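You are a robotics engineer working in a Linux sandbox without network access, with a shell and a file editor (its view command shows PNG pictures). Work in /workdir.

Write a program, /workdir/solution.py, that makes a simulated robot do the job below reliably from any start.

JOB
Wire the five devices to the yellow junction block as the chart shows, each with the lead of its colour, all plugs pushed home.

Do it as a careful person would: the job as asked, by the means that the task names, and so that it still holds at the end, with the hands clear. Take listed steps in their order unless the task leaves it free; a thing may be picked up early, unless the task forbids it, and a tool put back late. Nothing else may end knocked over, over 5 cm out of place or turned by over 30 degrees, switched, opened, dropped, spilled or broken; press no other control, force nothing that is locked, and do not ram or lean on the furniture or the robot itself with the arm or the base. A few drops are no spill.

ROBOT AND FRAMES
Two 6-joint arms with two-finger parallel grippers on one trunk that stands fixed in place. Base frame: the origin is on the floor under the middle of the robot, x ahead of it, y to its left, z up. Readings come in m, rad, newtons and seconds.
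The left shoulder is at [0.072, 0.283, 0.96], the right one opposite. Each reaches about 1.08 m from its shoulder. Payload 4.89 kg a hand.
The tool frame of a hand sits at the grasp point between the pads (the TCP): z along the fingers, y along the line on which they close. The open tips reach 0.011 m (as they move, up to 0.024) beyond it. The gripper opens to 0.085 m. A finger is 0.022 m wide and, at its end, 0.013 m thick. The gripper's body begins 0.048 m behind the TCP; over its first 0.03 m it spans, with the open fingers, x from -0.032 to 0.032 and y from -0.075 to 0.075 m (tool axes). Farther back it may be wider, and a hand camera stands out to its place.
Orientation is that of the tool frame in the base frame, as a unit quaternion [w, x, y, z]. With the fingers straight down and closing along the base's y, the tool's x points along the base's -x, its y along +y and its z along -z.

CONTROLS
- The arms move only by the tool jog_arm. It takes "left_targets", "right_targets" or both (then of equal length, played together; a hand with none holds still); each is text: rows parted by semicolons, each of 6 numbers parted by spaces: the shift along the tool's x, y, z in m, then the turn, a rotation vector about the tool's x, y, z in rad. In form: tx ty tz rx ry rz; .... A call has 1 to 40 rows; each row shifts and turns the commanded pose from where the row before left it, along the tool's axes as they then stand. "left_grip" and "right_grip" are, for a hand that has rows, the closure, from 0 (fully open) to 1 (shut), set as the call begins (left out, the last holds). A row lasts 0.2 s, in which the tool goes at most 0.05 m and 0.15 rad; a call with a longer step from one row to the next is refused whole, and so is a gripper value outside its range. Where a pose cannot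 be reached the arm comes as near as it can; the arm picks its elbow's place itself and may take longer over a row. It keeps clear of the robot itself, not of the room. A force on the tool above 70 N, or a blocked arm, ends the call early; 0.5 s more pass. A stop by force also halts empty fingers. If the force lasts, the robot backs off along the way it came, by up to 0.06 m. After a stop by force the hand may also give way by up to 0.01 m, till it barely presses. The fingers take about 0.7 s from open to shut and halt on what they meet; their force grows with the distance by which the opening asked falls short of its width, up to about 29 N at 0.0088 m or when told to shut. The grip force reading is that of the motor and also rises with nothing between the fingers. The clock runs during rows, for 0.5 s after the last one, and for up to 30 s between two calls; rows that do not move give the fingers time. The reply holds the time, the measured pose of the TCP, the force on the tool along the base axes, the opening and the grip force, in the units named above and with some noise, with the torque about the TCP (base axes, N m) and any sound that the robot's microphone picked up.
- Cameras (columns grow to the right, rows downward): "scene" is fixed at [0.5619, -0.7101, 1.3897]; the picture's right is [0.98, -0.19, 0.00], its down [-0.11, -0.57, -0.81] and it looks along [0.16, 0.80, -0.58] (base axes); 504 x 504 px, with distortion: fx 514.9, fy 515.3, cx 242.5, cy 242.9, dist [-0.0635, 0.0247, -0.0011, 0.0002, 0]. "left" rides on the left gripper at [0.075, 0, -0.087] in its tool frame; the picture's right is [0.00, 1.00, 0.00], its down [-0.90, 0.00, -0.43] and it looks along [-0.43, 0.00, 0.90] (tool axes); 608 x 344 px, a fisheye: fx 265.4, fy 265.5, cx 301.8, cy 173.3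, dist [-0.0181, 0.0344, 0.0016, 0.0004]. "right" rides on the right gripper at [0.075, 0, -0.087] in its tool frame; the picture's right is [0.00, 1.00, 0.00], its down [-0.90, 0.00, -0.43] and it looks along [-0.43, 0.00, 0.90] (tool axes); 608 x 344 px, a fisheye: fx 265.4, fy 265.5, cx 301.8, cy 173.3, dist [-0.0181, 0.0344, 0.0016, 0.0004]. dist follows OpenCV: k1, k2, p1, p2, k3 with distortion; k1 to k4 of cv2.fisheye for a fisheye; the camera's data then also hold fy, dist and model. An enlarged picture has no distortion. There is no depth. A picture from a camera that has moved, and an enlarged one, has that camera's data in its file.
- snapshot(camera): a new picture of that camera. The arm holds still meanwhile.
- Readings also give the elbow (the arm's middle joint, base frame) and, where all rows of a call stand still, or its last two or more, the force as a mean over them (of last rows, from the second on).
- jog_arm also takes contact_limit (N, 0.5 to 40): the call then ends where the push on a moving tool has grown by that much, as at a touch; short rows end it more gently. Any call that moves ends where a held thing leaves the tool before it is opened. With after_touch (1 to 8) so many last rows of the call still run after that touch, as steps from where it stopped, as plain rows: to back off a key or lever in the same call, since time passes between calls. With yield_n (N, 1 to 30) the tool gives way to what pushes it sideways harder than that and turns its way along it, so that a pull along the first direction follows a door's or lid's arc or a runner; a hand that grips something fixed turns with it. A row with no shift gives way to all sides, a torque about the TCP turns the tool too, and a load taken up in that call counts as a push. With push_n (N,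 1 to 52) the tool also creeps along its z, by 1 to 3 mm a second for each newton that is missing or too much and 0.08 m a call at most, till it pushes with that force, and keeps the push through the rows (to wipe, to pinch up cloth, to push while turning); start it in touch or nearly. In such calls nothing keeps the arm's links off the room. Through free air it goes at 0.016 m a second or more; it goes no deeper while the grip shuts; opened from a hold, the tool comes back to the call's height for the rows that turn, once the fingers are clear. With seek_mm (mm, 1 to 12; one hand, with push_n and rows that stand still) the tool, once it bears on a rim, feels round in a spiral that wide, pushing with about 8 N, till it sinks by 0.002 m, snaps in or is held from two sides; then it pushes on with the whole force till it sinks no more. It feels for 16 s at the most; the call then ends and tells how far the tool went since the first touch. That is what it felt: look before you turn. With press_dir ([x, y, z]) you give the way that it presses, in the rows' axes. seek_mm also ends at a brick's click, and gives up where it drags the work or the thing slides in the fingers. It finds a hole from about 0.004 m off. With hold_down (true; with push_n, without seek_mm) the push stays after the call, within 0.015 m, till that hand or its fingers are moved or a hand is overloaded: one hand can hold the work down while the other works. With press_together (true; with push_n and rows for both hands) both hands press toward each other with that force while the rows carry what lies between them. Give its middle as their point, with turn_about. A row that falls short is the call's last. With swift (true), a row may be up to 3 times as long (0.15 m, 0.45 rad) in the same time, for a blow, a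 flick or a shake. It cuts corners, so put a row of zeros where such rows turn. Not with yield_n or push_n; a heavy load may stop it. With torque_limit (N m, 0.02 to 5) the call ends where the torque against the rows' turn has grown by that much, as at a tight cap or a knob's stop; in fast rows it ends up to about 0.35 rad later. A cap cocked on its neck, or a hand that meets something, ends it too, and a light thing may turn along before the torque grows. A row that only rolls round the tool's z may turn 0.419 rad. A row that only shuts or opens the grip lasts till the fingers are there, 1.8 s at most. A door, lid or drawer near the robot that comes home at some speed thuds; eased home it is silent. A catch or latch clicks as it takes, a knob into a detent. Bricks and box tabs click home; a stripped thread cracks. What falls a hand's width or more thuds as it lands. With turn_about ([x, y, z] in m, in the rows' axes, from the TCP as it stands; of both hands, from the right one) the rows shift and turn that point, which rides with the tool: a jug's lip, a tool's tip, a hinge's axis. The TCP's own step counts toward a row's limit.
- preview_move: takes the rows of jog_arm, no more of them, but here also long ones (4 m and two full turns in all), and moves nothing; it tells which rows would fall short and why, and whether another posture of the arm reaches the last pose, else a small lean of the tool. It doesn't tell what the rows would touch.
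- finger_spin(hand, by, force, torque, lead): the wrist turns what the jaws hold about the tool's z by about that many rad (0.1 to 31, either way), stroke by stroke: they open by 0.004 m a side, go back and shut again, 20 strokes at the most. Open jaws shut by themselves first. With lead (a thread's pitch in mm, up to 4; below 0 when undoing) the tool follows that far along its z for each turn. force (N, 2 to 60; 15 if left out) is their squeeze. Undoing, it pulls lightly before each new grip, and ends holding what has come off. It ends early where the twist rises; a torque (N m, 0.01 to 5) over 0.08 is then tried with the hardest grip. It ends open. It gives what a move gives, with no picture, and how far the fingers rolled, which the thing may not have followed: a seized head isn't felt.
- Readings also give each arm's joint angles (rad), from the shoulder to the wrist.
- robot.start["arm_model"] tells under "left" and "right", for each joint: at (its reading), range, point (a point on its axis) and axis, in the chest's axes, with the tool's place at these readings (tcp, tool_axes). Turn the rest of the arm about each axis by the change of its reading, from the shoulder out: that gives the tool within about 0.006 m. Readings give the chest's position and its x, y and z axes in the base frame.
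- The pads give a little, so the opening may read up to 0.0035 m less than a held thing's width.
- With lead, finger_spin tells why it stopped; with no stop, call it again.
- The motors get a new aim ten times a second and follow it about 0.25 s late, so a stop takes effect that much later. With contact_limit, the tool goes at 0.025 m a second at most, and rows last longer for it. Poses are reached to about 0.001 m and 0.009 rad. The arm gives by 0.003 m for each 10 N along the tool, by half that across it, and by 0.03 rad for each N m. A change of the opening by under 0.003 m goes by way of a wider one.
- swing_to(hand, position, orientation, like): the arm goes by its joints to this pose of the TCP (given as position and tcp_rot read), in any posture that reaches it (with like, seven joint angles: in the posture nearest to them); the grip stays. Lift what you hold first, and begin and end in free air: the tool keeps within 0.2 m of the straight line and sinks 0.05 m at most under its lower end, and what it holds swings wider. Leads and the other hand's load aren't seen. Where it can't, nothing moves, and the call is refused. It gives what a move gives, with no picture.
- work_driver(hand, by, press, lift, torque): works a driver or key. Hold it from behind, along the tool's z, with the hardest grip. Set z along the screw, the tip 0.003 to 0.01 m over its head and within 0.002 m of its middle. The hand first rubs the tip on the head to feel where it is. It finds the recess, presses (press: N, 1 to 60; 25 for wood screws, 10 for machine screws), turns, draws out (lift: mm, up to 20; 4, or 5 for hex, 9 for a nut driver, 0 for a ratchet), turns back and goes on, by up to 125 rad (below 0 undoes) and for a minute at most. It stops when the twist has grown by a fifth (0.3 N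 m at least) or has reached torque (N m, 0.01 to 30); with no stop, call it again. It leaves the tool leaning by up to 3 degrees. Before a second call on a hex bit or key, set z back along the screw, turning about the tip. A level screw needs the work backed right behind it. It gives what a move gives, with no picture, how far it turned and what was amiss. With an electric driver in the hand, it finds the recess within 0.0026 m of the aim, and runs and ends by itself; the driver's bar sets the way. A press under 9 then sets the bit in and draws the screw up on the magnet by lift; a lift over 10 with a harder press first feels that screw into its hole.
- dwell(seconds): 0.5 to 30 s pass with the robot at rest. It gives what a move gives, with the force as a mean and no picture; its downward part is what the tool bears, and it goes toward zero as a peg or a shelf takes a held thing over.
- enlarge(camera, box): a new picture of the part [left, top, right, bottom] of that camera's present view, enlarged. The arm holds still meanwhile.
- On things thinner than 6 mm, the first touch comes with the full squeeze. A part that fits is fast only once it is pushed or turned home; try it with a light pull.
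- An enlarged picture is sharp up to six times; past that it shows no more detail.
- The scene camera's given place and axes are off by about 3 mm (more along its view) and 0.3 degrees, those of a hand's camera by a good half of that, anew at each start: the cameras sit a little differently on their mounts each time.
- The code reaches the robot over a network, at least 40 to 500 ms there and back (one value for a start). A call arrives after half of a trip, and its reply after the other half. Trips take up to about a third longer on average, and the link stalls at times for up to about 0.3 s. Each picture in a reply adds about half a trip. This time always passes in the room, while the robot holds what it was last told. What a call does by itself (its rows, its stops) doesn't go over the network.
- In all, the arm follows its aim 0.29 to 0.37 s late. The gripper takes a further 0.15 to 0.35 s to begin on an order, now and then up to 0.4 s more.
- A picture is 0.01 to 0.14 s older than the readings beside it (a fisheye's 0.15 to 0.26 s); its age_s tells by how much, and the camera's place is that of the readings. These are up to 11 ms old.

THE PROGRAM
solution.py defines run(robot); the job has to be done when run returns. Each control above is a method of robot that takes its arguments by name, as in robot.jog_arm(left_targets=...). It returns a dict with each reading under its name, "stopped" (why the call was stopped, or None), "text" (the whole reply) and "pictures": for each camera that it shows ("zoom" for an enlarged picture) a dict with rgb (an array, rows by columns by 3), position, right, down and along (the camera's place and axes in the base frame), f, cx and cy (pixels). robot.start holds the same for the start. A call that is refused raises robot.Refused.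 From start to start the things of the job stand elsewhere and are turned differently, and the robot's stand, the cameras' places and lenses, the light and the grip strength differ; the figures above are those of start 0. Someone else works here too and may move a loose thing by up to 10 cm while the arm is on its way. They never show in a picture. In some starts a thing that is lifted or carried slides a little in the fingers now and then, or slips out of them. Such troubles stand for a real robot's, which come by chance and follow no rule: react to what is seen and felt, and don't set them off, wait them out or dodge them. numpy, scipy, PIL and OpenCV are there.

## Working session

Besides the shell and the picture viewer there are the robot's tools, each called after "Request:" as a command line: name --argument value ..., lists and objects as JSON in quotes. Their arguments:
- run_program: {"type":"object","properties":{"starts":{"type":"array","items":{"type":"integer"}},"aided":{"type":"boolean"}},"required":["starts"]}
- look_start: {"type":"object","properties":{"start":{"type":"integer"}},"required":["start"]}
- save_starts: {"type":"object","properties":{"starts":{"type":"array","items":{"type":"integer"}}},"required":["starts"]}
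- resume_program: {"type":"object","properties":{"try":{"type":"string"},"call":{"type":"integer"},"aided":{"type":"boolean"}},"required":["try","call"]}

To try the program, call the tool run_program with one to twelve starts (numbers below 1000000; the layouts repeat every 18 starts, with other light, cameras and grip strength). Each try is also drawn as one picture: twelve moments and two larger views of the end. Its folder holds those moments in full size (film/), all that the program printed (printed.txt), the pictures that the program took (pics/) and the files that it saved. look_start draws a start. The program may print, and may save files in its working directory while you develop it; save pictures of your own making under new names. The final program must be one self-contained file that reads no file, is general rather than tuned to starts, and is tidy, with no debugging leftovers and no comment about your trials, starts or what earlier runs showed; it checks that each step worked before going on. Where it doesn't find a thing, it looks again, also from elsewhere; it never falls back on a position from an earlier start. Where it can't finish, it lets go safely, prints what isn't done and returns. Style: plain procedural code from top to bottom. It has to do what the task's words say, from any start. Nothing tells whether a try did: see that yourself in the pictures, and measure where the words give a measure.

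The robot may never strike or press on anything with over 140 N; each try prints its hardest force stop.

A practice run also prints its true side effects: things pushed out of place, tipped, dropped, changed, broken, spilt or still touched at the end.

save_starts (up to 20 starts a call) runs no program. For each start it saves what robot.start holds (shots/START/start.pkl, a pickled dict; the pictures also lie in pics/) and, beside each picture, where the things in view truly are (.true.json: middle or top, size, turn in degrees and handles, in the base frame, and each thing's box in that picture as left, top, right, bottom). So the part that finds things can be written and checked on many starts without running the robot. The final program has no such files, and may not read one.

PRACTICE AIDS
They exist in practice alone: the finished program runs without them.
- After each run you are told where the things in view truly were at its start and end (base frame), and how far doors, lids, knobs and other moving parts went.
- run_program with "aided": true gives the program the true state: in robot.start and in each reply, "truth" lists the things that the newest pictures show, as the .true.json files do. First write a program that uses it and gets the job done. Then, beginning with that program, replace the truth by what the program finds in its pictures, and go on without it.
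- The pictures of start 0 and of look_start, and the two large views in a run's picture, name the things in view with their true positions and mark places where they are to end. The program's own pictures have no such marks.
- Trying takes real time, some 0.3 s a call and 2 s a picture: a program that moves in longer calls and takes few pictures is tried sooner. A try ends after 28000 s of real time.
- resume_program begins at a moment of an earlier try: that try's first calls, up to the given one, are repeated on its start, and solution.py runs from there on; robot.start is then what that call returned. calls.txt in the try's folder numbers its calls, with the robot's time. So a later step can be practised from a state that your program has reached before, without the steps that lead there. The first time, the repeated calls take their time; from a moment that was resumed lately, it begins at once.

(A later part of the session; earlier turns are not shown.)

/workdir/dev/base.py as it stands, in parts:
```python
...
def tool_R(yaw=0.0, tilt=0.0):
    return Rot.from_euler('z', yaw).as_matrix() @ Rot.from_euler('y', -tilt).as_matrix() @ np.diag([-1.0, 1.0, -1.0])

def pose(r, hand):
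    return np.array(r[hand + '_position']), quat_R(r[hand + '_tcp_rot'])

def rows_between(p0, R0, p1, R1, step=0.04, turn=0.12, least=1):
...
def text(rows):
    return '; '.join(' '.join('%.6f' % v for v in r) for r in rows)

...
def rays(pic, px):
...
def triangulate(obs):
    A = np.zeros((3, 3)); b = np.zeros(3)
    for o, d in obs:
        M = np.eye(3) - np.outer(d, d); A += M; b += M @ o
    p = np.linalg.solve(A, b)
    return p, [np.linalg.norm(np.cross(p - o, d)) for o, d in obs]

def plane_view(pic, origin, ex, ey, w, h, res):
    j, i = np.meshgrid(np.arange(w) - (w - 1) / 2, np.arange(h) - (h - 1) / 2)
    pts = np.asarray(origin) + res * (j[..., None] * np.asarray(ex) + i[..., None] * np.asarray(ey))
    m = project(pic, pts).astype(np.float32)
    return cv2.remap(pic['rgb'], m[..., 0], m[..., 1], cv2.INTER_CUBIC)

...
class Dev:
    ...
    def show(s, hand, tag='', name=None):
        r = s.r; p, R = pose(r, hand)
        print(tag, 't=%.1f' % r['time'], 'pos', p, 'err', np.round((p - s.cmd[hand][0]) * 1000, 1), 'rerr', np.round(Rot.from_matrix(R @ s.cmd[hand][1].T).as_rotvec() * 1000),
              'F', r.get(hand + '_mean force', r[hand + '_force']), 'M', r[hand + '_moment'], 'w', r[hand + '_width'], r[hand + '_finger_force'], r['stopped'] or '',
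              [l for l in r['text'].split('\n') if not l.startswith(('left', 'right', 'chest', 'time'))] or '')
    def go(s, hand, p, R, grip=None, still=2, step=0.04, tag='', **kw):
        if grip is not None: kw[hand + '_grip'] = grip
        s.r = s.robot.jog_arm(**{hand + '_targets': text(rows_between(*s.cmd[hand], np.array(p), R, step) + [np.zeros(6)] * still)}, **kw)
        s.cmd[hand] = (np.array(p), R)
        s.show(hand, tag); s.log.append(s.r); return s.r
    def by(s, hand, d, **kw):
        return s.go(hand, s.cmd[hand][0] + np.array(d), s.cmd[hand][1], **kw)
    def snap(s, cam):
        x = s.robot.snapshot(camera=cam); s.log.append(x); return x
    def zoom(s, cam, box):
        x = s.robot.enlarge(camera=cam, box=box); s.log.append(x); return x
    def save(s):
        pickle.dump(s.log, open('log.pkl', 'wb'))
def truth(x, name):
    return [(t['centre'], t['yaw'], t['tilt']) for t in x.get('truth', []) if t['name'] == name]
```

View /workdir/pics/a.png

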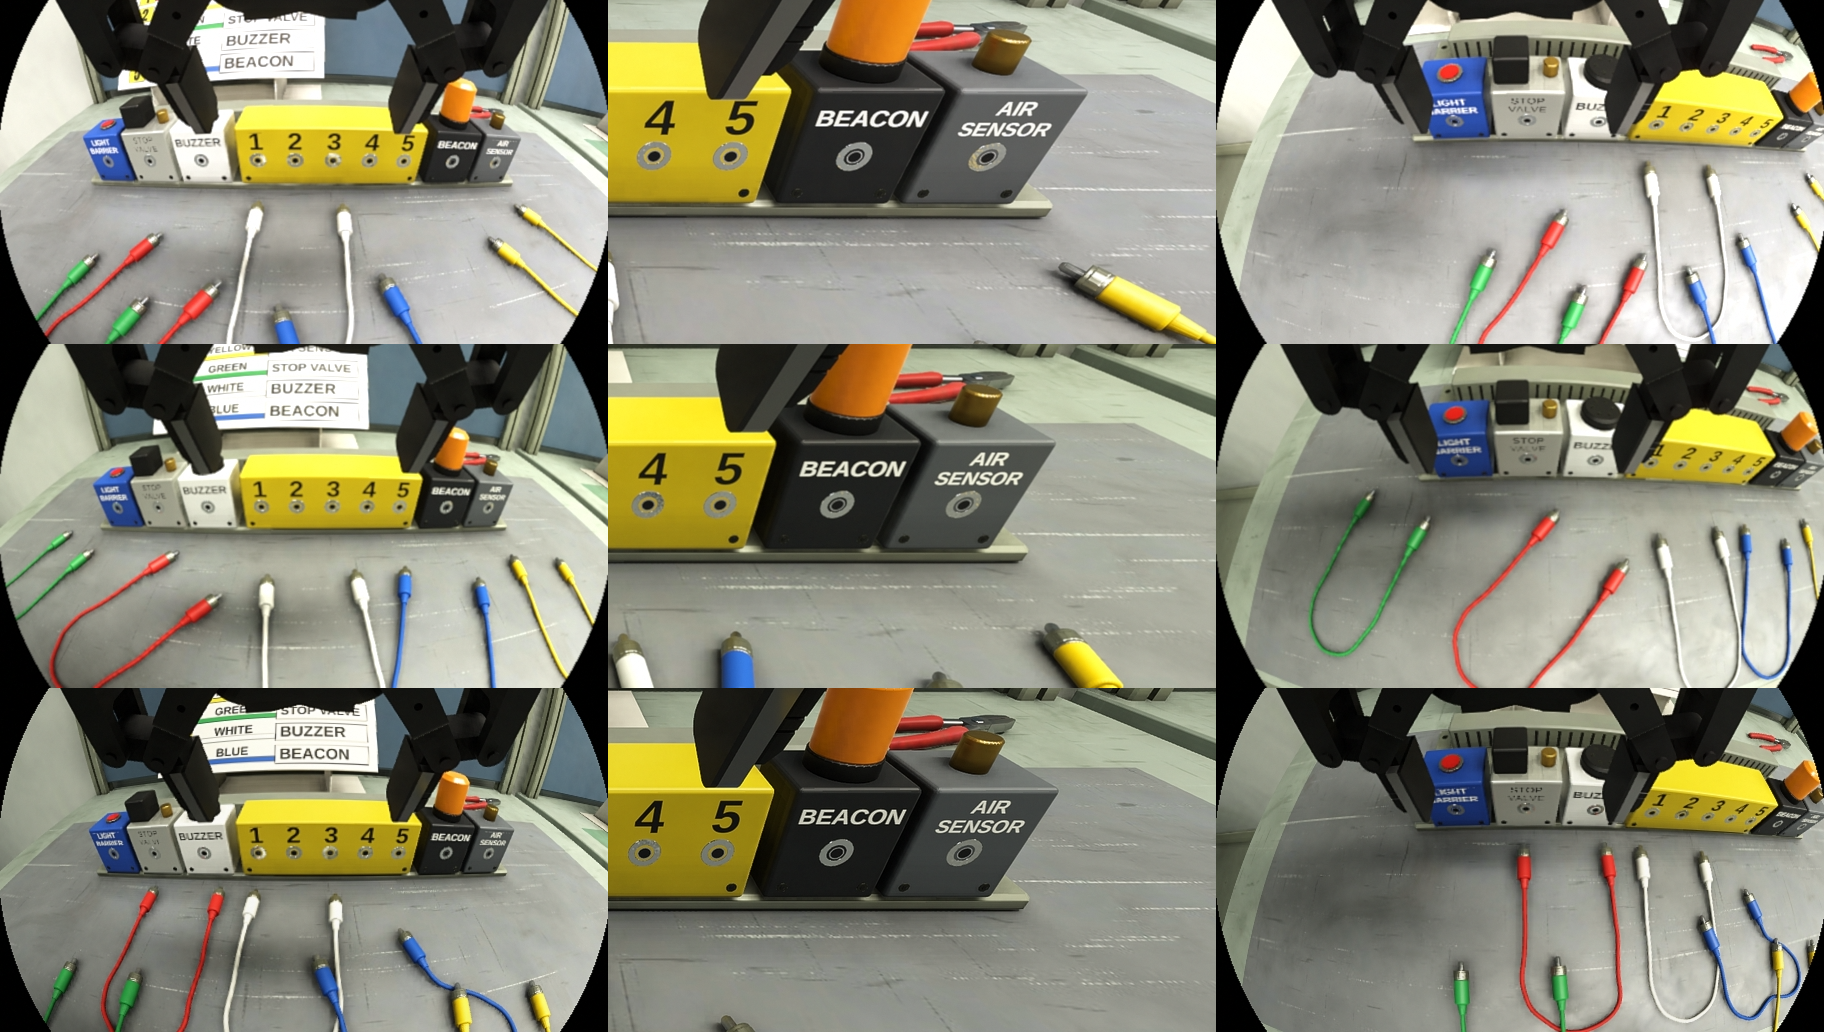

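```bash
cd /workdir; cat > dev/sock.py <<'EOF'
from scipy.optimize import least_squares
from scipy import ndimage
UP = np.array([0.0, 0.0, 1.0])
PORT_PITCH = 0.04

def heading(yaw):
    return np.array([np.cos(yaw), np.sin(yaw), 0.0])

def leftward(yaw):
    return np.array([-np.sin(yaw), np.cos(yaw), 0.0])

def socket_response(img, res):
    grey = cv2.GaussianBlur(img.astype(np.float32).mean(2), (0, 0), 0.0008 / res)
    def at(radius, angle):
        M = np.float32([[1, 0, radius / res * np.cos(angle)], [0, 1, radius / res * np.sin(angle)]])
        return cv2.warpAffine(grey, M, grey.shape[::-1], flags=cv2.INTER_LINEAR | cv2.WARP_INVERSE_MAP, borderMode=cv2.BORDER_REPLICATE)
    ring = np.sort([at(0.0065, a) for a in np.arange(12) * np.pi / 6], axis=0)
    core = cv2.GaussianBlur(grey, (0, 0), 0.0012 / res)
    return (ring[:3].mean(0) - core) / (ring[6] + 30)

def socket_marks(pic, origin, yaw, width, height, res, least=0.08):
    w, h = int(width / res), int(height / res)
    score = socket_response(plane_view(pic, origin, -leftward(yaw), -UP, w, h, res), res)
    marks = []
    for i, j in zip(*np.nonzero((score == ndimage.maximum_filter(score, int(0.01 / res))) & (score > least))):
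        k = int(0.003 / res)
        top, left = max(i - k, 0), max(j - k, 0)
        di, dj = ndimage.center_of_mass(np.maximum(score[top:i + k + 1, left:j + k + 1] - 0.5 * score[i, j], 0))
        marks.append((origin - res * (left + dj - (w - 1) / 2) * leftward(yaw) - res * (top + di - (h - 1) / 2) * UP, score[i, j]))
    return marks

def find_row(pic, block):
    eye = pic['position']
    marks = socket_marks(pic, block - [0.03, 0, 0], 0.0, 0.7, 0.08, 0.0005)
    if len(marks) < 10:
        return None
    d = np.array([(m - eye) / (eye[2] - m[2]) for m, _ in marks])
    best = None
    for a in d:
        for b in d:
            if a[1] <= b[1]: continue
            drop = 4 * PORT_PITCH / np.linalg.norm(a - b)
            mid = eye + drop * (a + b) / 2
            yaw = np.arctan2(b[0] - a[0], a[1] - b[1])
            if np.linalg.norm(mid - block) > 0.07 or abs(yaw) > 0.5: continue
            q = eye + drop * d - mid
            s, off = q @ leftward(yaw), np.abs(q @ heading(yaw))
            miss = [np.hypot(s - k * PORT_PITCH, off).min() for k in (-1, 0, 1)]
            online = np.nonzero(off < 0.003 + 0.02 * np.abs(s))[0]
            if max(miss) < 0.003 and (best is None or len(online) - 100 * max(miss) > best[0]):
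                best = (len(online) - 100 * max(miss), mid, yaw)
    if best is None: return None
    _, mid, yaw = best
    marks = sorted(socket_marks(pic, mid, yaw, 0.7, 0.02, 0.0004), key=lambda m: -m[1])
    print(np.round([m[1] for m in marks], 2))
    marks = np.array(sorted((m for m, _ in marks[:10]), key=lambda m: -m[1]))
    return mid, yaw, marks
EOF
cat > dev/t_sock.py <<'EOF'
exec(open('dev/base.py').read()); exec(open('dev/sock.py').read())
import glob
S=[]
for d in sorted(glob.glob('runs/007_*')):
    log=pickle.load(open(d+'/log.pkl','rb'))
    pics=[p for l in log for p in l['pictures'].values()]
    c=np.array(open(d+'/printed.txt').readline().split('[')[1].split(']')[0].split(),float)
    for k in (2,8):
        t=time.time(); mid,yaw,m=find_row(pics[k],c)
        S.append((m-mid)@leftward(yaw))
        print(d[-7:],mid,'%.1f'%np.degrees(yaw),np.round(1000*S[-1],1),np.round(1000*(m[[0,-1],2]-mid[2]),1),'%.2f'%(time.time()-t))
print(np.mean(S,0),np.std(S,0))
EOF
python3 dev/t_sock.py
```

```text
[0.43 0.42 0.42 0.39 0.37 0.37 0.36 0.32 0.32 0.3 ]
start18 [ 0.8397 -0.034   0.7825] 0.1 [ 282.7  214.1  144.5   80.    39.5   -0.4  -40.   -80.  -144.7 -214.5] [0.5 0.1] 0.11
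[0.5  0.5  0.49 0.46 0.46 0.45 0.45 0.45 0.42 0.42]
start18 [ 0.8388 -0.0351  0.7866] 0.4 [ 282.1  213.5  144.4   80.    40.1    0.5  -39.7  -80.  -144.6 -215.3] [ 0.6 -0. ] 0.10
[0.58 0.56 0.55 0.51 0.49 0.48 0.48 0.48 0.47 0.38 0.09]
start19 [0.8894 0.0154 0.7824] 0.0 [ 285.2  215.2  145.2   80.    40.     0.   -40.   -80.  -144.7 -214.5] [ 0.3 -0. ] 0.10
[0.45 0.43 0.43 0.38 0.36 0.35 0.34 0.34 0.32 0.31]
start19 [0.8885 0.0139 0.7841] 0.0 [ 283.6  214.5  145.    80.1   40.    -0.1  -39.8  -80.  -144.9 -214.9] [0.4 0.6] 0.10
[0.61 0.57 0.56 0.55 0.54 0.52 0.51 0.51 0.49 0.35 0.1  0.08]
start20 [ 0.8387 -0.1341  0.784 ] -0.4 [ 285.   215.3  145.1   80.    39.9   -0.3  -40.1  -80.  -144.8 -214.8] [0.3 0.4] 0.10
[0.47 0.47 0.45 0.45 0.43 0.43 0.42 0.4  0.39 0.33]
start20 [ 0.8409 -0.1368  0.7844] -0.3 [ 285.8  215.9  145.5   80.    40.     0.   -40.   -80.  -145.1 -215.1] [0.5 0. ] 0.10
[0.59 0.58 0.58 0.57 0.57 0.55 0.54 0.53 0.52 0.49 0.09 0.08]
start21 [ 0.8388 -0.1345  0.7846] -0.1 [ 285.8  215.5  145.3   80.    39.9    0.1  -40.1  -80.  -144.4 -214.3] [0.4 0.3] 0.11
[0.58 0.57 0.56 0.54 0.54 0.53 0.53 0.52 0.52 0.49]
start21 [ 0.839  -0.1383  0.7872] 0.4 [ 284.1  214.4  145.    80.    40.     0.1  -40.   -80.  -145.2 -215.7] [ 0.2 -0. ] 0.11
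[0.49 0.45 0.44 0.44 0.43 0.41 0.41 0.37 0.35 0.33]
start22 [ 0.8422 -0.1361  0.7848] -0.2 [ 285.6  215.7  145.4   80.    40.1   -0.1  -40.1  -80.  -144.5 -214.2] [-0.2  0.3] 0.08
[0.55 0.54 0.53 0.52 0.5  0.5  0.5  0.49 0.47 0.44]
start22 [ 0.8413 -0.1382  0.7822] -0.1 [ 284.9  215.1  145.2   80.    40.     0.   -39.8  -80.  -144.6 -214.6] [0.  0.5] 0.09
[0.57 0.54 0.54 0.53 0.51 0.51 0.51 0.5  0.5  0.48 0.1 ]
start23 [ 0.8917 -0.0331  0.7838] 0.1 [ 284.6  214.9  145.    80.    40.1    0.2  -39.9  -80.  -144.9 -214.9] [0.  0.3] 0.10
[0.54 0.53 0.5  0.48 0.47 0.45 0.43 0.43 0.4  0.38 0.1 ]
start23 [ 0.8903 -0.0366  0.7835] 0.2 [ 283.5  214.3  144.9   80.    40.1    0.1  -40.   -80.  -144.9 -215.3] [ 0.6 -0. ] 0.10
[0.54 0.53 0.53 0.52 0.51 0.5  0.49 0.49 0.47 0.43 0.09]
start24 [0.8889 0.0124 0.7847] -0.3 [ 286.1  215.7  145.4   80.    40.     0.   -39.9  -80.  -144.6 -214.4] [0.6 0. ] 0.10
[0.49 0.48 0.43 0.42 0.4  0.39 0.38 0.38 0.37 0.37]
start24 [0.8898 0.0151 0.784 ] 0.1 [ 284.9  215.1  145.3   80.    40.    -0.1  -40.   -80.  -144.9 -215. ] [ 0.5 -0.2] 0.08
[0.56 0.54 0.52 0.51 0.5  0.49 0.49 0.48 0.46 0.45 0.09]
start25 [ 0.8905 -0.0349  0.7835] -0.2 [ 285.7  215.6  145.3   80.    40.1   -0.   -40.1  -80.  -144.6 -214.4] [0.3 0. ] 0.09
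[0.5  0.48 0.46 0.46 0.43 0.39 0.39 0.39 0.37 0.37 0.08 0.08]
start25 [ 0.893  -0.0363  0.7838] -0.0 [ 284.7  214.9  145.2   80.    40.2    0.   -39.9  -80.  -144.7 -215. ] [0.  0.2] 0.09
[0.54 0.51 0.51 0.5  0.49 0.48 0.48 0.47 0.46 0.45]
start27 [ 0.838  -0.0838  0.7838] 0.7 [ 282.3  213.8  144.6   80.    40.2    0.3  -39.6  -80.  -145.2 -215.9] [0.4 0.1] 0.09
[0.54 0.52 0.51 0.5  0.5  0.48 0.47 0.47 0.47 0.47 0.08]
start27 [ 0.8407 -0.0836  0.7854] 0.4 [ 284.3  214.9  145.1   80.    40.1    0.3  -39.8  -80.  -145.4 -215.8] [ 0.5 -0.2] 0.08
[0.59 0.58 0.57 0.56 0.55 0.54 0.54 0.53 0.47 0.43 0.09]
start31 [ 0.8401 -0.0356  0.7834] -0.0 [ 285.4  215.2  145.1   80.    39.9   -0.1  -40.1  -80.  -144.6 -214.5] [0.5 0.2] 0.11
[0.56 0.52 0.52 0.51 0.51 0.5  0.48 0.46 0.45 0.39]
start31 [ 0.8405 -0.0339  0.7849] -0.2 [ 286.8  216.1  145.6   80.    39.9    0.   -40.   -80.  -144.6 -214.1] [0.7 0.2] 0.11
[0.58 0.53 0.51 0.5  0.47 0.47 0.47 0.44 0.44 0.41 0.08]
start32 [ 0.8894 -0.1362  0.7872] 0.3 [ 283.5  214.4  144.7   80.    40.     0.1  -40.1  -80.  -144.9 -215. ] [-0.2  0.6] 0.08
[0.59 0.57 0.57 0.56 0.55 0.55 0.53 0.52 0.51 0.51 0.09 0.08]
start32 [ 0.8903 -0.1351  0.7857] -0.1 [ 284.9  215.1  145.    80.    40.     0.1  -39.9  -80.  -144.6 -214.6] [ 0.4 -0.1] 0.10
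[0.59 0.59 0.57 0.56 0.56 0.55 0.54 0.54 0.36 0.29]
start33 [0.891  0.0168 0.7823] 0.0 [ 284.5  214.9  144.9   79.8   39.9    0.   -40.   -80.  -144.6 -214.6] [0.3 0. ] 0.10
[0.59 0.55 0.55 0.53 0.53 0.52 0.52 0.5  0.37 0.36]
start33 [0.8875 0.0167 0.782 ] 0.4 [ 283.   213.9  144.6   80.    40.    -0.   -39.9  -80.  -145.1 -215.4] [ 0.6 -0.2] 0.11
[ 0.2845  0.2149  0.145   0.08    0.04    0.     -0.04   -0.08   -0.1448 -0.2149] [0.0012 0.0007 0.0003 0.     0.0001 0.0002 0.0001 0.     0.0003 0.0005]
```

```bash
cd /workdir; cat > dev/probe6.py <<'EOF'
def both(D, L, Rr, **kw):
    a = rows_between(*D.cmd['left'], np.array(L[0]), L[1]); b = rows_between(*D.cmd['right'], np.array(Rr[0]), Rr[1])
    n = max(len(a), len(b))
    a = rows_between(*D.cmd['left'], np.array(L[0]), L[1], least=n); b = rows_between(*D.cmd['right'], np.array(Rr[0]), Rr[1], least=n)
    D.r = D.robot.jog_arm(left_targets=text(a + [np.zeros(6)] * 2), right_targets=text(b + [np.zeros(6)] * 2), **kw)
    D.cmd = {'left': (np.array(L[0]), L[1]), 'right': (np.array(Rr[0]), Rr[1])}
    D.log.append(D.r)
PARK = {'left': ([0.55, 0.45, 1.02], tool_R(0, 0.3)), 'right': ([0.55, -0.5, 1.02], tool_R(0, 0.3))}
SOCK = {'red': (0.285, 0.08), 'green': (0.215, 0.0), 'white': (0.145, -0.04), 'yellow': (0.04, -0.215), 'blue': (-0.08, -0.145)}
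TILT = 0.25
def run(robot):
    D = Dev(robot)
    both(D, ([0.62, 0.2, 1.02], tool_R(0, 0.6)), ([0.62, -0.2, 1.02], tool_R(0, 0.6)))
    obs = []
    for h in ('left', 'right'):
        pic = D.snap(h)['pictures'][h]
        hsv = cv2.cvtColor(pic['rgb'], cv2.COLOR_RGB2HSV)
        m = ((hsv[..., 0] > 20) & (hsv[..., 0] < 36) & (hsv[..., 1] > 130) & (hsv[..., 2] > 70)).astype(np.uint8)
        m = cv2.morphologyEx(m, cv2.MORPH_OPEN, np.ones((3, 3)))
        n, lab, st, cen = cv2.connectedComponentsWithStats(m)
        k = 1 + np.argmax(st[1:, 4])
        obs.append((pic['position'], rays(pic, cen[k])[0]))
    c, e = triangulate(obs)
    mid = np.array([0.84 + 0.05 * round((c[0] - 0.873) / 0.05), -0.035 + 0.05 * round((c[1] + 0.035) / 0.05), 0.785])
    print(mid)
    def overview(h):
        tgt = (mid + [-0.15, 0.1 if h == 'left' else -0.05, 0.17], tool_R(0, 0.0))
        both(D, *((tgt, PARK['right']) if h == 'left' else (PARK['left'], tgt)))
        return D.snap(h)
    for colour in ['blue', 'white', 'red', 'green', 'yellow']:
        h = 'right' if colour in ('blue', 'yellow') else 'left'
        todo = list(SOCK[colour])
        while todo:
            x = overview(h)
            plugs = sorted([t for t in truth(x, colour + ' plug') if t[0][0] < mid[0] - 0.02 or t[0][2] < 0.775], key=lambda t: -t[0][1])
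            print(colour, plugs)
            if len(plugs) != len(todo): print('lost'); break
            k = 0
            if len(todo) == 2 and todo[0] - (plugs[0][0][1] - mid[1]) < (plugs[1][0][1] - mid[1]) - todo[1]: k = 1
            s = todo.pop(k); c, yaw, tilt = plugs[k]
            yaw = np.radians(yaw + 90); c = np.array(c); c[2] = max(c[2], 0.7467)
            R = tool_R(yaw, TILT)
            off = -R[:, 2] * 0.0205 - heading(yaw) * 0.003
            D.go(h, c + off + [0, 0, 0.06], R, grip=0.65, tag='above')
            D.snap(h)
            D.go(h, c + off, R, tag='at', step=0.02)
            D.by(h, [0, 0, 0], grip=1.0, still=3, tag='shut')
            held = pose(D.r, h)[1].T @ (c - pose(D.r, h)[0])
            D.zoom(h, [250, 160, 354, 264])
            D.by(h, [0, 0, 0.07], tag='lift', step=0.02)
            R = tool_R(0, TILT)
            tgt = mid + [-0.026 - 0.012, s, 0] - R @ held
            D.go(h, tgt + [-0.02, 0, 0.03], R, step=0.02, tag='over')
            D.go(h, tgt, R, step=0.02, tag='front')
            x = D.zoom(h, [250, 160, 354, 264])
            print('   true', truth(x, colour + ' plug'), 'want', mid + [-0.038, s, 0])
            D.r = robot.jog_arm(**{h + '_targets': text([np.zeros(6)] * 3)}, push_n=15, seek_mm=4, press_dir=list(R.T @ [1, 0, 0]), turn_about=list(held + R.T @ [0.026, 0, 0]))
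            D.show(h, 'seek'); D.cmd[h] = pose(D.r, h)
            D.zoom(h, [250, 160, 354, 264])
            D.by(h, [0, 0, 0], grip=0.68, still=3, tag='open')
            D.by(h, [-0.015, 0, 0.06], tag='up')
            D.snap('scene')
    overview('left')
    both(D, PARK['left'], PARK['right'])
    D.save()
EOF
cat dev/base.py dev/sock.py dev/probe6.py > solution.py
```

```text
(no output)
```

Request:
run_program --starts '[8,0]' --aided true

```text
start 8: the program ran to its end; ended at 289 s after 152 calls; force stops 1, the hardest at 72 N; side effects: none; picture: runs/008_start8/film.png
truly, at the start (base frame, m): green lead middle [0.698, 0.388, 0.743]; green plug middle [0.812, 0.397, 0.746], turned -109.0 degrees; green plug middle [0.783, 0.311, 0.746], turned -109.0 degrees; red lead middle [0.675, 0.229, 0.743]; red plug middle [0.788, 0.245, 0.746], turned -105.0 degrees; red plug middle [0.765, 0.158, 0.746], turned -105.0 degrees; white lead middle [0.658, 0.048, 0.743]; white plug middle [0.765, 0.087, 0.746], turned -93.0 degrees; white plug middle [0.76, -0.003, 0.746], turned -93.0 degrees; blue lead middle [0.639, -0.112, 0.743]; blue plug middle [0.737, -0.053, 0.746], turned -83.0 degrees; blue plug middle [0.749, -0.143, 0.746], turned -83.0 degrees; yellow lead middle [0.652, -0.243, 0.743]; yellow plug middle [0.758, -0.2, 0.746], turned -91.0 degrees; yellow plug middle [0.757, -0.29, 0.746], turned -91.0 degrees
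truly, at the end (base frame, m): green lead middle [0.698, 0.388, 0.743]; green plug middle [0.812, 0.397, 0.746], turned -109.0 degrees; green plug middle [0.785, 0.319, 0.746], turned -103.0 degrees; red lead middle [0.75, 0.15, 0.763]; red plug middle [0.832, 0.167, 0.747], turned 8.0 degrees; red plug middle [0.824, 0.095, 0.785], turned -90.0 degrees; white lead middle [0.714, 0.031, 0.76]; white plug middle [0.795, 0.123, 0.751], turned -54.0 degrees; white plug middle [0.824, -0.025, 0.785], turned -90.0 degrees; blue lead middle [0.72, -0.098, 0.769]; blue plug middle [0.824, -0.065, 0.785], turned -90.0 degrees; blue plug middle [0.824, -0.13, 0.785], turned -90.0 degrees; yellow lead middle [0.742, -0.071, 0.772]; yellow plug middle [0.824, 0.055, 0.785], turned -90.0 degrees; yellow plug middle [0.824, -0.2, 0.785], turned -91.0 degrees
 is now the measured one']
open t=250.8 pos [0.8135 0.0535 0.8046] err [0. 0. 0.] rerr [ 0. -2. -0.] F [0.12, -0.03, 0.0] M [0.03, -0.01, -0.01] w 0.0269 0.1  ['stops so far: 1, the hardest at 72 N']
up t=252.5 pos [0.8002 0.0546 0.8648] err [1.7 1.1 0.2] rerr [ 0. -2. -0.] F [-0.35, -0.09, 0.09] M [-0.03, -0.01, 0.06] w 0.0269 0.1  ['stops so far: 1, the hardest at 72 N']
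yellow [([0.732, -0.174, 0.746], -151.0, 90)]
above t=259.2 pos [ 0.7291 -0.1659  0.8275] err [1.  1.  0.9] rerr [-1. -3. -1.] F [0.17, -0.12, -0.09] M [0.01, -0.01, 0.02] w 0.0295 0.1  ['stops so far: 1, the hardest at 72 N']
at t=261.8 pos [ 0.7286 -0.1654  0.7677] err [0.5 1.5 1.1] rerr [-1. -3. -1.] F [0.01, -0.17, -0.19] M [-0.04, 0.05, -0.01] w 0.0295 0.0  ['stops so far: 1, the hardest at 72 N']
shut t=263.9 pos [ 0.7286 -0.1654  0.7678] err [0.5 1.5 1.2] rerr [-1. -3. -1.] F [-0.01, 0.19, -0.05] M [0.01, -0.03, 0.0] w 0.013 37.5  ['stops so far: 1, the hardest at 72 N']
lift t=266.5 pos [ 0.7275 -0.1653  0.8364] err [-0.6  1.6 -0.2] rerr [-4. -4. -1.] F [-0.18, 0.14, -0.28] M [-0.03, -0.03, 0.01] w 0.013 37.9  ['stops so far: 1, the hardest at 72 N']
over t=269.6 pos [ 0.7735 -0.1966  0.8386] err [0.6 2.2 2.5] rerr [ 4. -5. -3.] F [0.08, 0.07, -0.32] M [0.04, -0.03, 0.01] w 0.0135 37.8  ['stops so far: 1, the hardest at 72 N']
front t=271.3 pos [ 0.7923 -0.196   0.8085] err [-0.6  2.8  2.4] rerr [-6. -3. -3.] F [0.71, 0.26, -0.65] M [0.04, 0.01, -0.04] w 0.0135 37.8  ['stops so far: 1, the hardest at 72 N']
   true [([0.824, 0.055, 0.785], -90.0, 90), ([0.801, -0.197, 0.788], -91.0, 90)] want [ 0.802 -0.2    0.785]
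seek t=276.7 pos [ 0.8151 -0.1996  0.8066] err [22.2 -0.8  0.5] rerr [-6.  7. -3.] F [-4.45, -0.92, -0.85] M [0.03, -0.02, 0.02] w 0.0126 38.0 stopped in row 3 (right hand): it sank and bears again, or is held from two sides; the commanded pose is now the measured one ['the right tool went since the first touch: [0.0088, -0.0019, -0.0013]', 'heard: snap', 'stops so far: 1, the hardest at 72 N', 'stopped in row 3 (right hand): it sank and bears again, or is held from two sides; the commanded pose is now the measured one']
open t=279.2 pos [ 0.8151 -0.1996  0.8066] err [0. 0. 0.] rerr [ 0. -0. -2.] F [-0.15, 0.22, -0.07] M [0.0, 0.01, 0.02] w 0.0268 0.1  ['stops so far: 1, the hardest at 72 N']
up t=280.9 pos [ 0.8001 -0.2006  0.8652] err [ 0.  -1.  -1.4] rerr [ 0. -0. -2.] F [-0.58, -0.28, 0.14] M [0.02, 0.01, 0.0] w 0.0268 0.2  ['stops so far: 1, the hardest at 72 N']

start 0: the program ran to its end; ended at 318 s after 166 calls; force stops 0; side effects: none; picture: runs/008_start0/film.png
truly, at the start (base frame, m): green lead middle [0.589, 0.283, 0.743]; green plug middle [0.698, 0.318, 0.746], turned -95.0 degrees; green plug middle [0.69, 0.228, 0.746], turned -95.0 degrees; red lead middle [0.625, 0.125, 0.743]; red plug middle [0.721, 0.181, 0.746], turned -82.0 degrees; red plug middle [0.737, 0.101, 0.746], turned -82.0 degrees; white lead middle [0.679, 0.032, 0.743]; white plug middle [0.792, 0.046, 0.746], turned -107.0 degrees; white plug middle [0.768, -0.041, 0.746], turned -105.0 degrees; blue lead middle [0.653, -0.147, 0.745]; blue plug middle [0.745, -0.09, 0.746], turned -85.0 degrees; blue plug middle [0.77, -0.176, 0.746], turned -84.0 degrees; yellow lead middle [0.647, -0.153, 0.743]; yellow plug middle [0.769, -0.133, 0.746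], turned -103.0 degrees; yellow plug middle [0.728, -0.223, 0.746], turned -100.0 degrees
truly, at the end (base frame, m): green lead middle [0.733, 0.073, 0.768]; green plug middle [0.824, 0.18, 0.785], turned -90.0 degrees; green plug middle [0.824, -0.035, 0.785], turned -91.0 degrees; red lead middle [0.722, 0.162, 0.759]; red plug middle [0.824, 0.25, 0.785], turned -90.0 degrees; red plug middle [0.806, 0.042, 0.749], turned -116.0 degrees; white lead middle [0.716, -0.012, 0.76]; white plug middle [0.764, 0.072, 0.747], turned -105.0 degrees; white plug middle [0.824, -0.075, 0.785], turned -90.0 degrees; blue lead middle [0.746, -0.203, 0.753]; blue plug middle [0.822, -0.115, 0.785], turned -90.0 degrees; blue plug middle [0.825, -0.263, 0.747], turned -18.0 degrees; yellow lead middle [0.74, -0.12, 0.77]; yellow plug middle [0.823, 0.004, 0.785], turned -88.0 degrees; yellow plug middle [0.821, -0.249, 0.783], turned -92.0 degrees
0073 0.8104] err [21.3 -0.5  1.1] rerr [-0. 24.  4.] F [-6.55, -0.77, 0.09] M [0.0, -0.01, -0.03] w 0.0128 28.9 stopped in row 3 (right hand): it sank and bears again, or is held from two sides; the commanded pose is now the measured one ['the right tool went since the first touch: [0.0094, -0.004, 0.0003]', 'heard: snap', 'stopped in row 3 (right hand): it sank and bears again, or is held from two sides; the commanded pose is now the measured one']
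open t=264.3 pos [0.8145 0.0073 0.8104] err [0. 0. 0.] rerr [ 0.  0. -2.] F [0.04, 0.15, -0.12] M [0.02, 0.0, -0.01] w 0.0268 0.0  
up t=266.1 pos [0.8015 0.005  0.8676] err [ 2.  -2.3 -2.8] rerr [ 0.  0. -2.] F [-0.17, 0.18, 0.34] M [0.01, 0.01, -0.01] w 0.0268 0.0  
yellow [([0.779, -0.167, 0.746], -120.0, 90)]
above t=271.8 pos [ 0.7741 -0.1648  0.8252] err [ 2.1 -1.8 -1.4] rerr [-1.  1. -3.] F [0.78, -0.03, -0.4] M [0.01, 0.0, -0.01] w 0.0298 0.0  
at t=274.5 pos [ 0.7763 -0.1663  0.7673] err [ 4.3 -3.3  0.7] rerr [-4. -2. -1.] F [1.19, -1.21, 6.29] M [-0.1, 0.08, 0.04] w 0.0303 0.5  
shut t=281.1 pos [ 0.7759 -0.1667  0.7675] err [ 3.9 -3.7  0.9] rerr [-7. -4. -1.] F [0.35, -2.66, 7.48] M [-0.12, 0.05, 0.06] w 0.0155 28.3  
lift t=283.7 pos [ 0.7747 -0.1647  0.8343] err [ 2.7 -1.7 -2.3] rerr [-0.  5. -0.] F [0.61, 0.39, -6.96] M [0.12, 0.06, 0.03] w 0.0155 28.7  
over t=286.1 pos [ 0.782  -0.2545  0.8362] err [ 2.7 -3.1  0.4] rerr [ 4. -3. -1.] F [-0.05, 0.22, -0.45] M [0.0, -0.02, 0.0] w 0.0154 29.1  ['heard: pop']
front t=287.9 pos [ 0.8028 -0.2533  0.8056] err [ 3.5 -1.9 -0.2] rerr [ 4. -5. -1.] F [-1.27, -0.11, 3.19] M [-0.02, -0.07, -0.03] w 0.0154 28.8  
   true [([0.823, 0.005, 0.786], -89.0, 89), ([0.807, -0.252, 0.784], -91.0, 90)] want [ 0.802 -0.25   0.785]
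seek t=305.8 pos [ 0.8193 -0.2545  0.8128] err [20.  -3.1  7. ] rerr [-12.  60. -14.] F [-7.88, 0.17, 2.08] M [-0.01, 0.12, -0.02] w 0.0034 28.9 stopped in row 3 (right hand): it sank and bears again, or is held from two sides; the commanded pose is now the measured one ['the right tool went since the first touch: [0.0084, -0.0002, 0.0061]', 'stopped in row 3 (right hand): it sank and bears again, or is held from two sides; the commanded pose is now the measured one']
open t=308.5 pos [ 0.8197 -0.2544  0.8123] err [ 0.4  0.1 -0.5] rerr [ 2. -2.  2.] F [-1.12, -0.05, 0.4] M [0.04, -0.01, 0.01] w 0.0272 0.1  
up t=310.2 pos [ 0.8034 -0.2535  0.8705] err [-0.9  1.  -2.3] rerr [ 2. -2.  2.] F [-0.48, -0.18, 0.5] M [0.0, 0.0, 0.03] w 0.0272 0.1
```

```bash
cd /workdir; grep -E "^(blue|white|red|green|yellow|seek|lost)" runs/008_start8/printed.txt | cut -c1-330 | sed 's/the commanded pose is now the measured one//g; s/stopped in row . (.* hand): \(.*\); \[/\1 [/'
```

```text
blue [([0.737, -0.053, 0.746], -83.0, 90), ([0.749, -0.143, 0.746], -83.0, 90)]
seek t=26.1 pos [ 0.8168 -0.0645  0.8058] err [23.2 -0.3  0.9] rerr [-4. 11. -2.] F [-4.59, -0.87, -0.05] M [0.02, -0.02, 0.0] w 0.0132 38.1 stopped in row 3 (right hand): it sank and bears again, or is held from two sides;  ['the right tool went since the first touch: [0.0068, -0.0002, 
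blue [([0.751, -0.144, 0.747], -99.0, 90)]
seek t=52.7 pos [ 0.8169 -0.1307  0.8039] err [22.8 -0.1  0.4] rerr [ 1. 15.  4.] F [-4.85, 0.41, 0.92] M [0.02, 0.1, -0.03] w 0.0132 37.5 stopped in row 3 (right hand): it sank and bears again, or is held from two sides;  ['the right tool went since the first touch: [0.0069, 0.0003, 0.0
white [([0.765, 0.087, 0.746], -93.0, 90), ([0.76, -0.003, 0.746], -93.0, 90)]
seek t=87.1 pos [0.8159 0.1602 0.8053] err [21.9 -3.4  0.4] rerr [2. 9. 0.] F [-6.7, 0.1, 0.15] M [-0.01, 0.0, -0.03] w 0.0127 37.6 stopped in row 3 (left hand): it sank and bears again, or is held from two sides;  ['the left tool went since the first touch: [0.0093, -0.0068, 0.003]', 'h
white [([0.762, 0.0, 0.746], -121.0, 90)]
seek t=115.8 pos [ 0.8157 -0.0253  0.8049] err [21.3 -0.6 -0.5] rerr [ 0. 15. -2.] F [-5.54, -0.11, 1.01] M [0.01, 0.08, 0.0] w 0.0127 38.1 stopped in row 3 (left hand): it sank and bears again, or is held from two sides;  ['the left tool went since the first touch: [0.0064, -0.0002, 0.0
red [([0.788, 0.245, 0.746], -105.0, 90), ([0.765, 0.158, 0.746], -105.0, 90)]
seek t=143.1 pos [0.816  0.0949 0.8061] err [23.4 -0.4  0.6] rerr [ 0. 13. -2.] F [-4.91, 0.18, 1.19] M [0.0, -0.04, 0.0] w 0.0127 37.5 stopped in row 3 (left hand): it sank and bears again, or is held from two sides;  ['the left tool went since the first touch: [0.0072, 0.0, 0.0003]', '
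red [([0.79, 0.241, 0.746], -69.0, 90)]
seek t=170.9 pos [0.8154 0.2993 0.8048] err [21.2 -1.7 -0.1] rerr [-0. 11.  2.] F [-4.69, -0.58, 0.76] M [0.04, 0.01, 0.0] w 0.013 38.2 stopped in row 3 (left hand): it sank and bears again, or is held from two sides;  ['the left tool went since the first touch: [0.0069, 0.0001, 0.0003]'
green [([0.812, 0.397, 0.746], -109.0, 90), ([0.783, 0.311, 0.746], -109.0, 90)]
seek t=213.4 pos [0.8189 0.216  0.8071] err [ 20.3 202.3  -9.3] rerr [  90.   -3. -120.] F [-7.58, -0.02, 0.07] M [0.07, 0.15, 0.18] w 0.0029 37.7  ['the left tool went since the first touch: [0.0003, -0.0017, 0.0036]', 'stops so far: 1, the hardest at 72 N']
green [([0.812, 0.397, 0.746], -109.0, 90), ([0.785, 0.319, 0.746], -103.0, 90)]
lost
yellow [([0.758, -0.2, 0.746], -91.0, 90), ([0.757, -0.29, 0.746], -91.0, 90)]
seek t=248.2 pos [0.8135 0.0535 0.8046] err [20.3 -1.   0.1] rerr [ 4. 19.  2.] F [-5.03, -1.26, 0.98] M [0.03, 0.03, -0.02] w 0.0131 38.1 stopped in row 3 (right hand): it sank and bears again, or is held from two sides;  ['the right tool went since the first touch: [0.0071, -0.0001, 0.
yellow [([0.732, -0.174, 0.746], -151.0, 90)]
seek t=276.7 pos [ 0.8151 -0.1996  0.8066] err [22.2 -0.8  0.5] rerr [-6.  7. -3.] F [-4.45, -0.92, -0.85] M [0.03, -0.02, 0.02] w 0.0126 38.0 stopped in row 3 (right hand): it sank and bears again, or is held from two sides;  ['the right tool went since the first touch: [0.0088, -0.0019
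```

```bash
cd /workdir; cat > dev/short.sh <<'EOF'
sed -E 's/stopped in row [0-9]+ \([a-z]+ hand\): //g; s/; the commanded pose is now the measured one//g; s/it sank and bears again, or is held from two sides/SANK/g; s/the (left|right) tool went since the first touch/went/; s/.stops so far: [^]]*N.//; s/ rerr \[[^]]*\]//; s/ M \[[^]]*\]//; s/  +/ /g' "$@"
EOF
sh dev/short.sh runs/008_start8/printed.txt | sed -n '/^red \[(\[0.79/,/^lost/p' | cut -c1-200; grep -n pop runs/008_start*/printed.txt | sh dev/short.sh | cut -c1-170
python3 -c "
import pickle,numpy as np,cv2
ims=[]
for s in (8,0):
    log=pickle.load(open(f'runs/008_start{s}/log.pkl','rb'))
    k=0
    for a,b in zip(log,log[1:]):
        if b['pictures'] and 'left_position' in a and (0.94<a['left_position'][2]<0.97 or 0.94<a['right_position'][2]<0.97):
            im=list(b['pictures'].values())[0]['rgb'][::-1,::-1,::-1][60:,70:-70].copy(); cv2.putText(im,'%d/%d'%(s,k),(5,20),0,0.7,(0,255,255),2); k+=1; ims.append(im)
while len(ims)%4: ims.append(ims[0]*0)
cv2.imwrite('pics/a.png',np.vstack([np.hstack(ims[i:i+4]) for i in range(0,len(ims),4)]))
"
```

```text
red [([0.79, 0.241, 0.746], -69.0, 90)]
above t=153.2 pos [0.7829 0.237 0.8252] err [ 0.4 -1.1 -1.4] F [0.96, 0.74, -0.34] w 0.03 0.0 
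at t=155.8 pos [0.7824 0.2393 0.7662] err [-0.1 1.2 -0.4] F [0.28, -0.01, -0.04] w 0.03 0.2 
shut t=158.2 pos [0.7823 0.2391 0.7666] err [-0.2 1. 0. ] F [0.21, -0.58, 1.14] w 0.013 38.1 
lift t=160.8 pos [0.7821 0.2387 0.8367] err [-0.4 0.6 0.1] F [0.09, -0.26, -0.28] w 0.013 37.8 
over t=163.0 pos [0.7727 0.3022 0.8343] err [-1.5 1.2 -0.6] F [0.19, 0.02, -0.14] w 0.013 37.7 
front t=164.8 pos [0.7934 0.3001 0.8044] err [-0.8 -0.9 -0.5] F [0.27, 0.05, -0.29] w 0.013 37.5 
 true [([0.801, 0.301, 0.784], -90.0, 90), ([0.824, 0.095, 0.785], -90.0, 91)] want [0.802 0.3 0.785]
seek t=170.9 pos [0.8154 0.2993 0.8048] err [21.2 -1.7 -0.1] F [-4.69, -0.58, 0.76] w 0.013 38.2 SANK ['went: [0.0069, 0.0001, 0.0003]', 'heard: snap', 'SANK']
open t=173.5 pos [0.8154 0.2992 0.8048] err [ 0. -0.1 0. ] F [-0.05, 0.08, -0.18] w 0.0272 0.1 
up t=175.2 pos [0.8002 0.2983 0.8635] err [-0.2 -1. -1.3] F [-0.11, -0.14, 0.34] w 0.0272 0.0 
green [([0.812, 0.397, 0.746], -109.0, 90), ([0.783, 0.311, 0.746], -109.0, 90)]
above t=181.4 pos [0.7773 0.3158 0.8267] err [1.9 2.2 0.1] F [0.67, 0.44, -0.42] w 0.0299 0.0 
at t=184.1 pos [0.7792 0.3133 0.7697] err [ 3.8 -0.3 3.1] F [1.43, -0.95, 5.77] w 0.0302 1.0 
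shut t=186.8 pos [0.779 0.3111 0.7781] err [ 3.6 -2.5 11.5] F [-2.66, -5.03, 15.28] w 0.0036 33.9 
lift t=189.4 pos [0.7741 0.3151 0.8338] err [-1.3 1.5 -2.8] F [-5.07, 0.16, -6.96] w 0.0033 37.8 ['heard: pop']
over t=191.9 pos [0.7857 0.2218 0.8335] err [ 7.1 208.1 -12.9] F [-0.6, 0.7, -0.1] w 0.0029 37.7 the force on the tool passed its limit at 72 N (the readings are from after the stop) [(the readings ar
front t=193.6 pos [0.8038 0.2206 0.8038] err [ 5.2 206.9 -12.6] F [-0.3, 0.19, -0.29] w 0.0029 37.2 []
 true [([0.812, 0.397, 0.746], -109.0, 90), ([0.785, 0.319, 0.746], -103.0, 90)] want [0.802 0.015 0.785]
seek t=213.4 pos [0.8189 0.216 0.8071] err [ 20.3 202.3 -9.3] F [-7.58, -0.02, 0.07] w 0.0029 37.7 ['went: [0.0003, -0.0017, 0.0036]', ]
open t=216.9 pos [0.8171 0.2159 0.8081] err [-1.8 -0.1 1. ] F [-3.6, -0.64, -0.05] w 0.0274 0.0 []
up t=218.7 pos [0.8047 0.2143 0.8675] err [ 0.8 -1.7 0.4] F [-0.53, -0.28, 0.23] w 0.0274 0.0 []
green [([0.812, 0.397, 0.746], -109.0, 90), ([0.785, 0.319, 0.746], -103.0, 90)]
lost
runs/008_start0/printed.txt:67:up t=174.2 pos [0.8036 0.0544 0.8749] err [ 2.8 -1.1 0.5] F [-0.61, 0.0, 0.03] w 0.0268 0.0 ['heard: pop']
runs/008_start0/printed.txt:106:over t=286.1 pos [ 0.782 -0.2545 0.8362] err [ 2.7 -3.1 0.4] F [-0.05, 0.22, -0.45] w 0.0154 29.1 ['heard: pop']
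runs/008_start8/printed.txt:51:over t=135.2 pos [0.7731 0.0933 0.8351] err [ 0.5 -2. -0.4] F [0.27, 1.84, -1.32] w 0.0132 37.7 ['heard: pop']
runs/008_start8/printed.txt:72:lift t=189.4 pos [0.7741 0.3151 0.8338] err [-1.3 1.5 -2.8] F [-5.07, 0.16, -6.96] w 0.0033 37.8 ['heard: pop']
```

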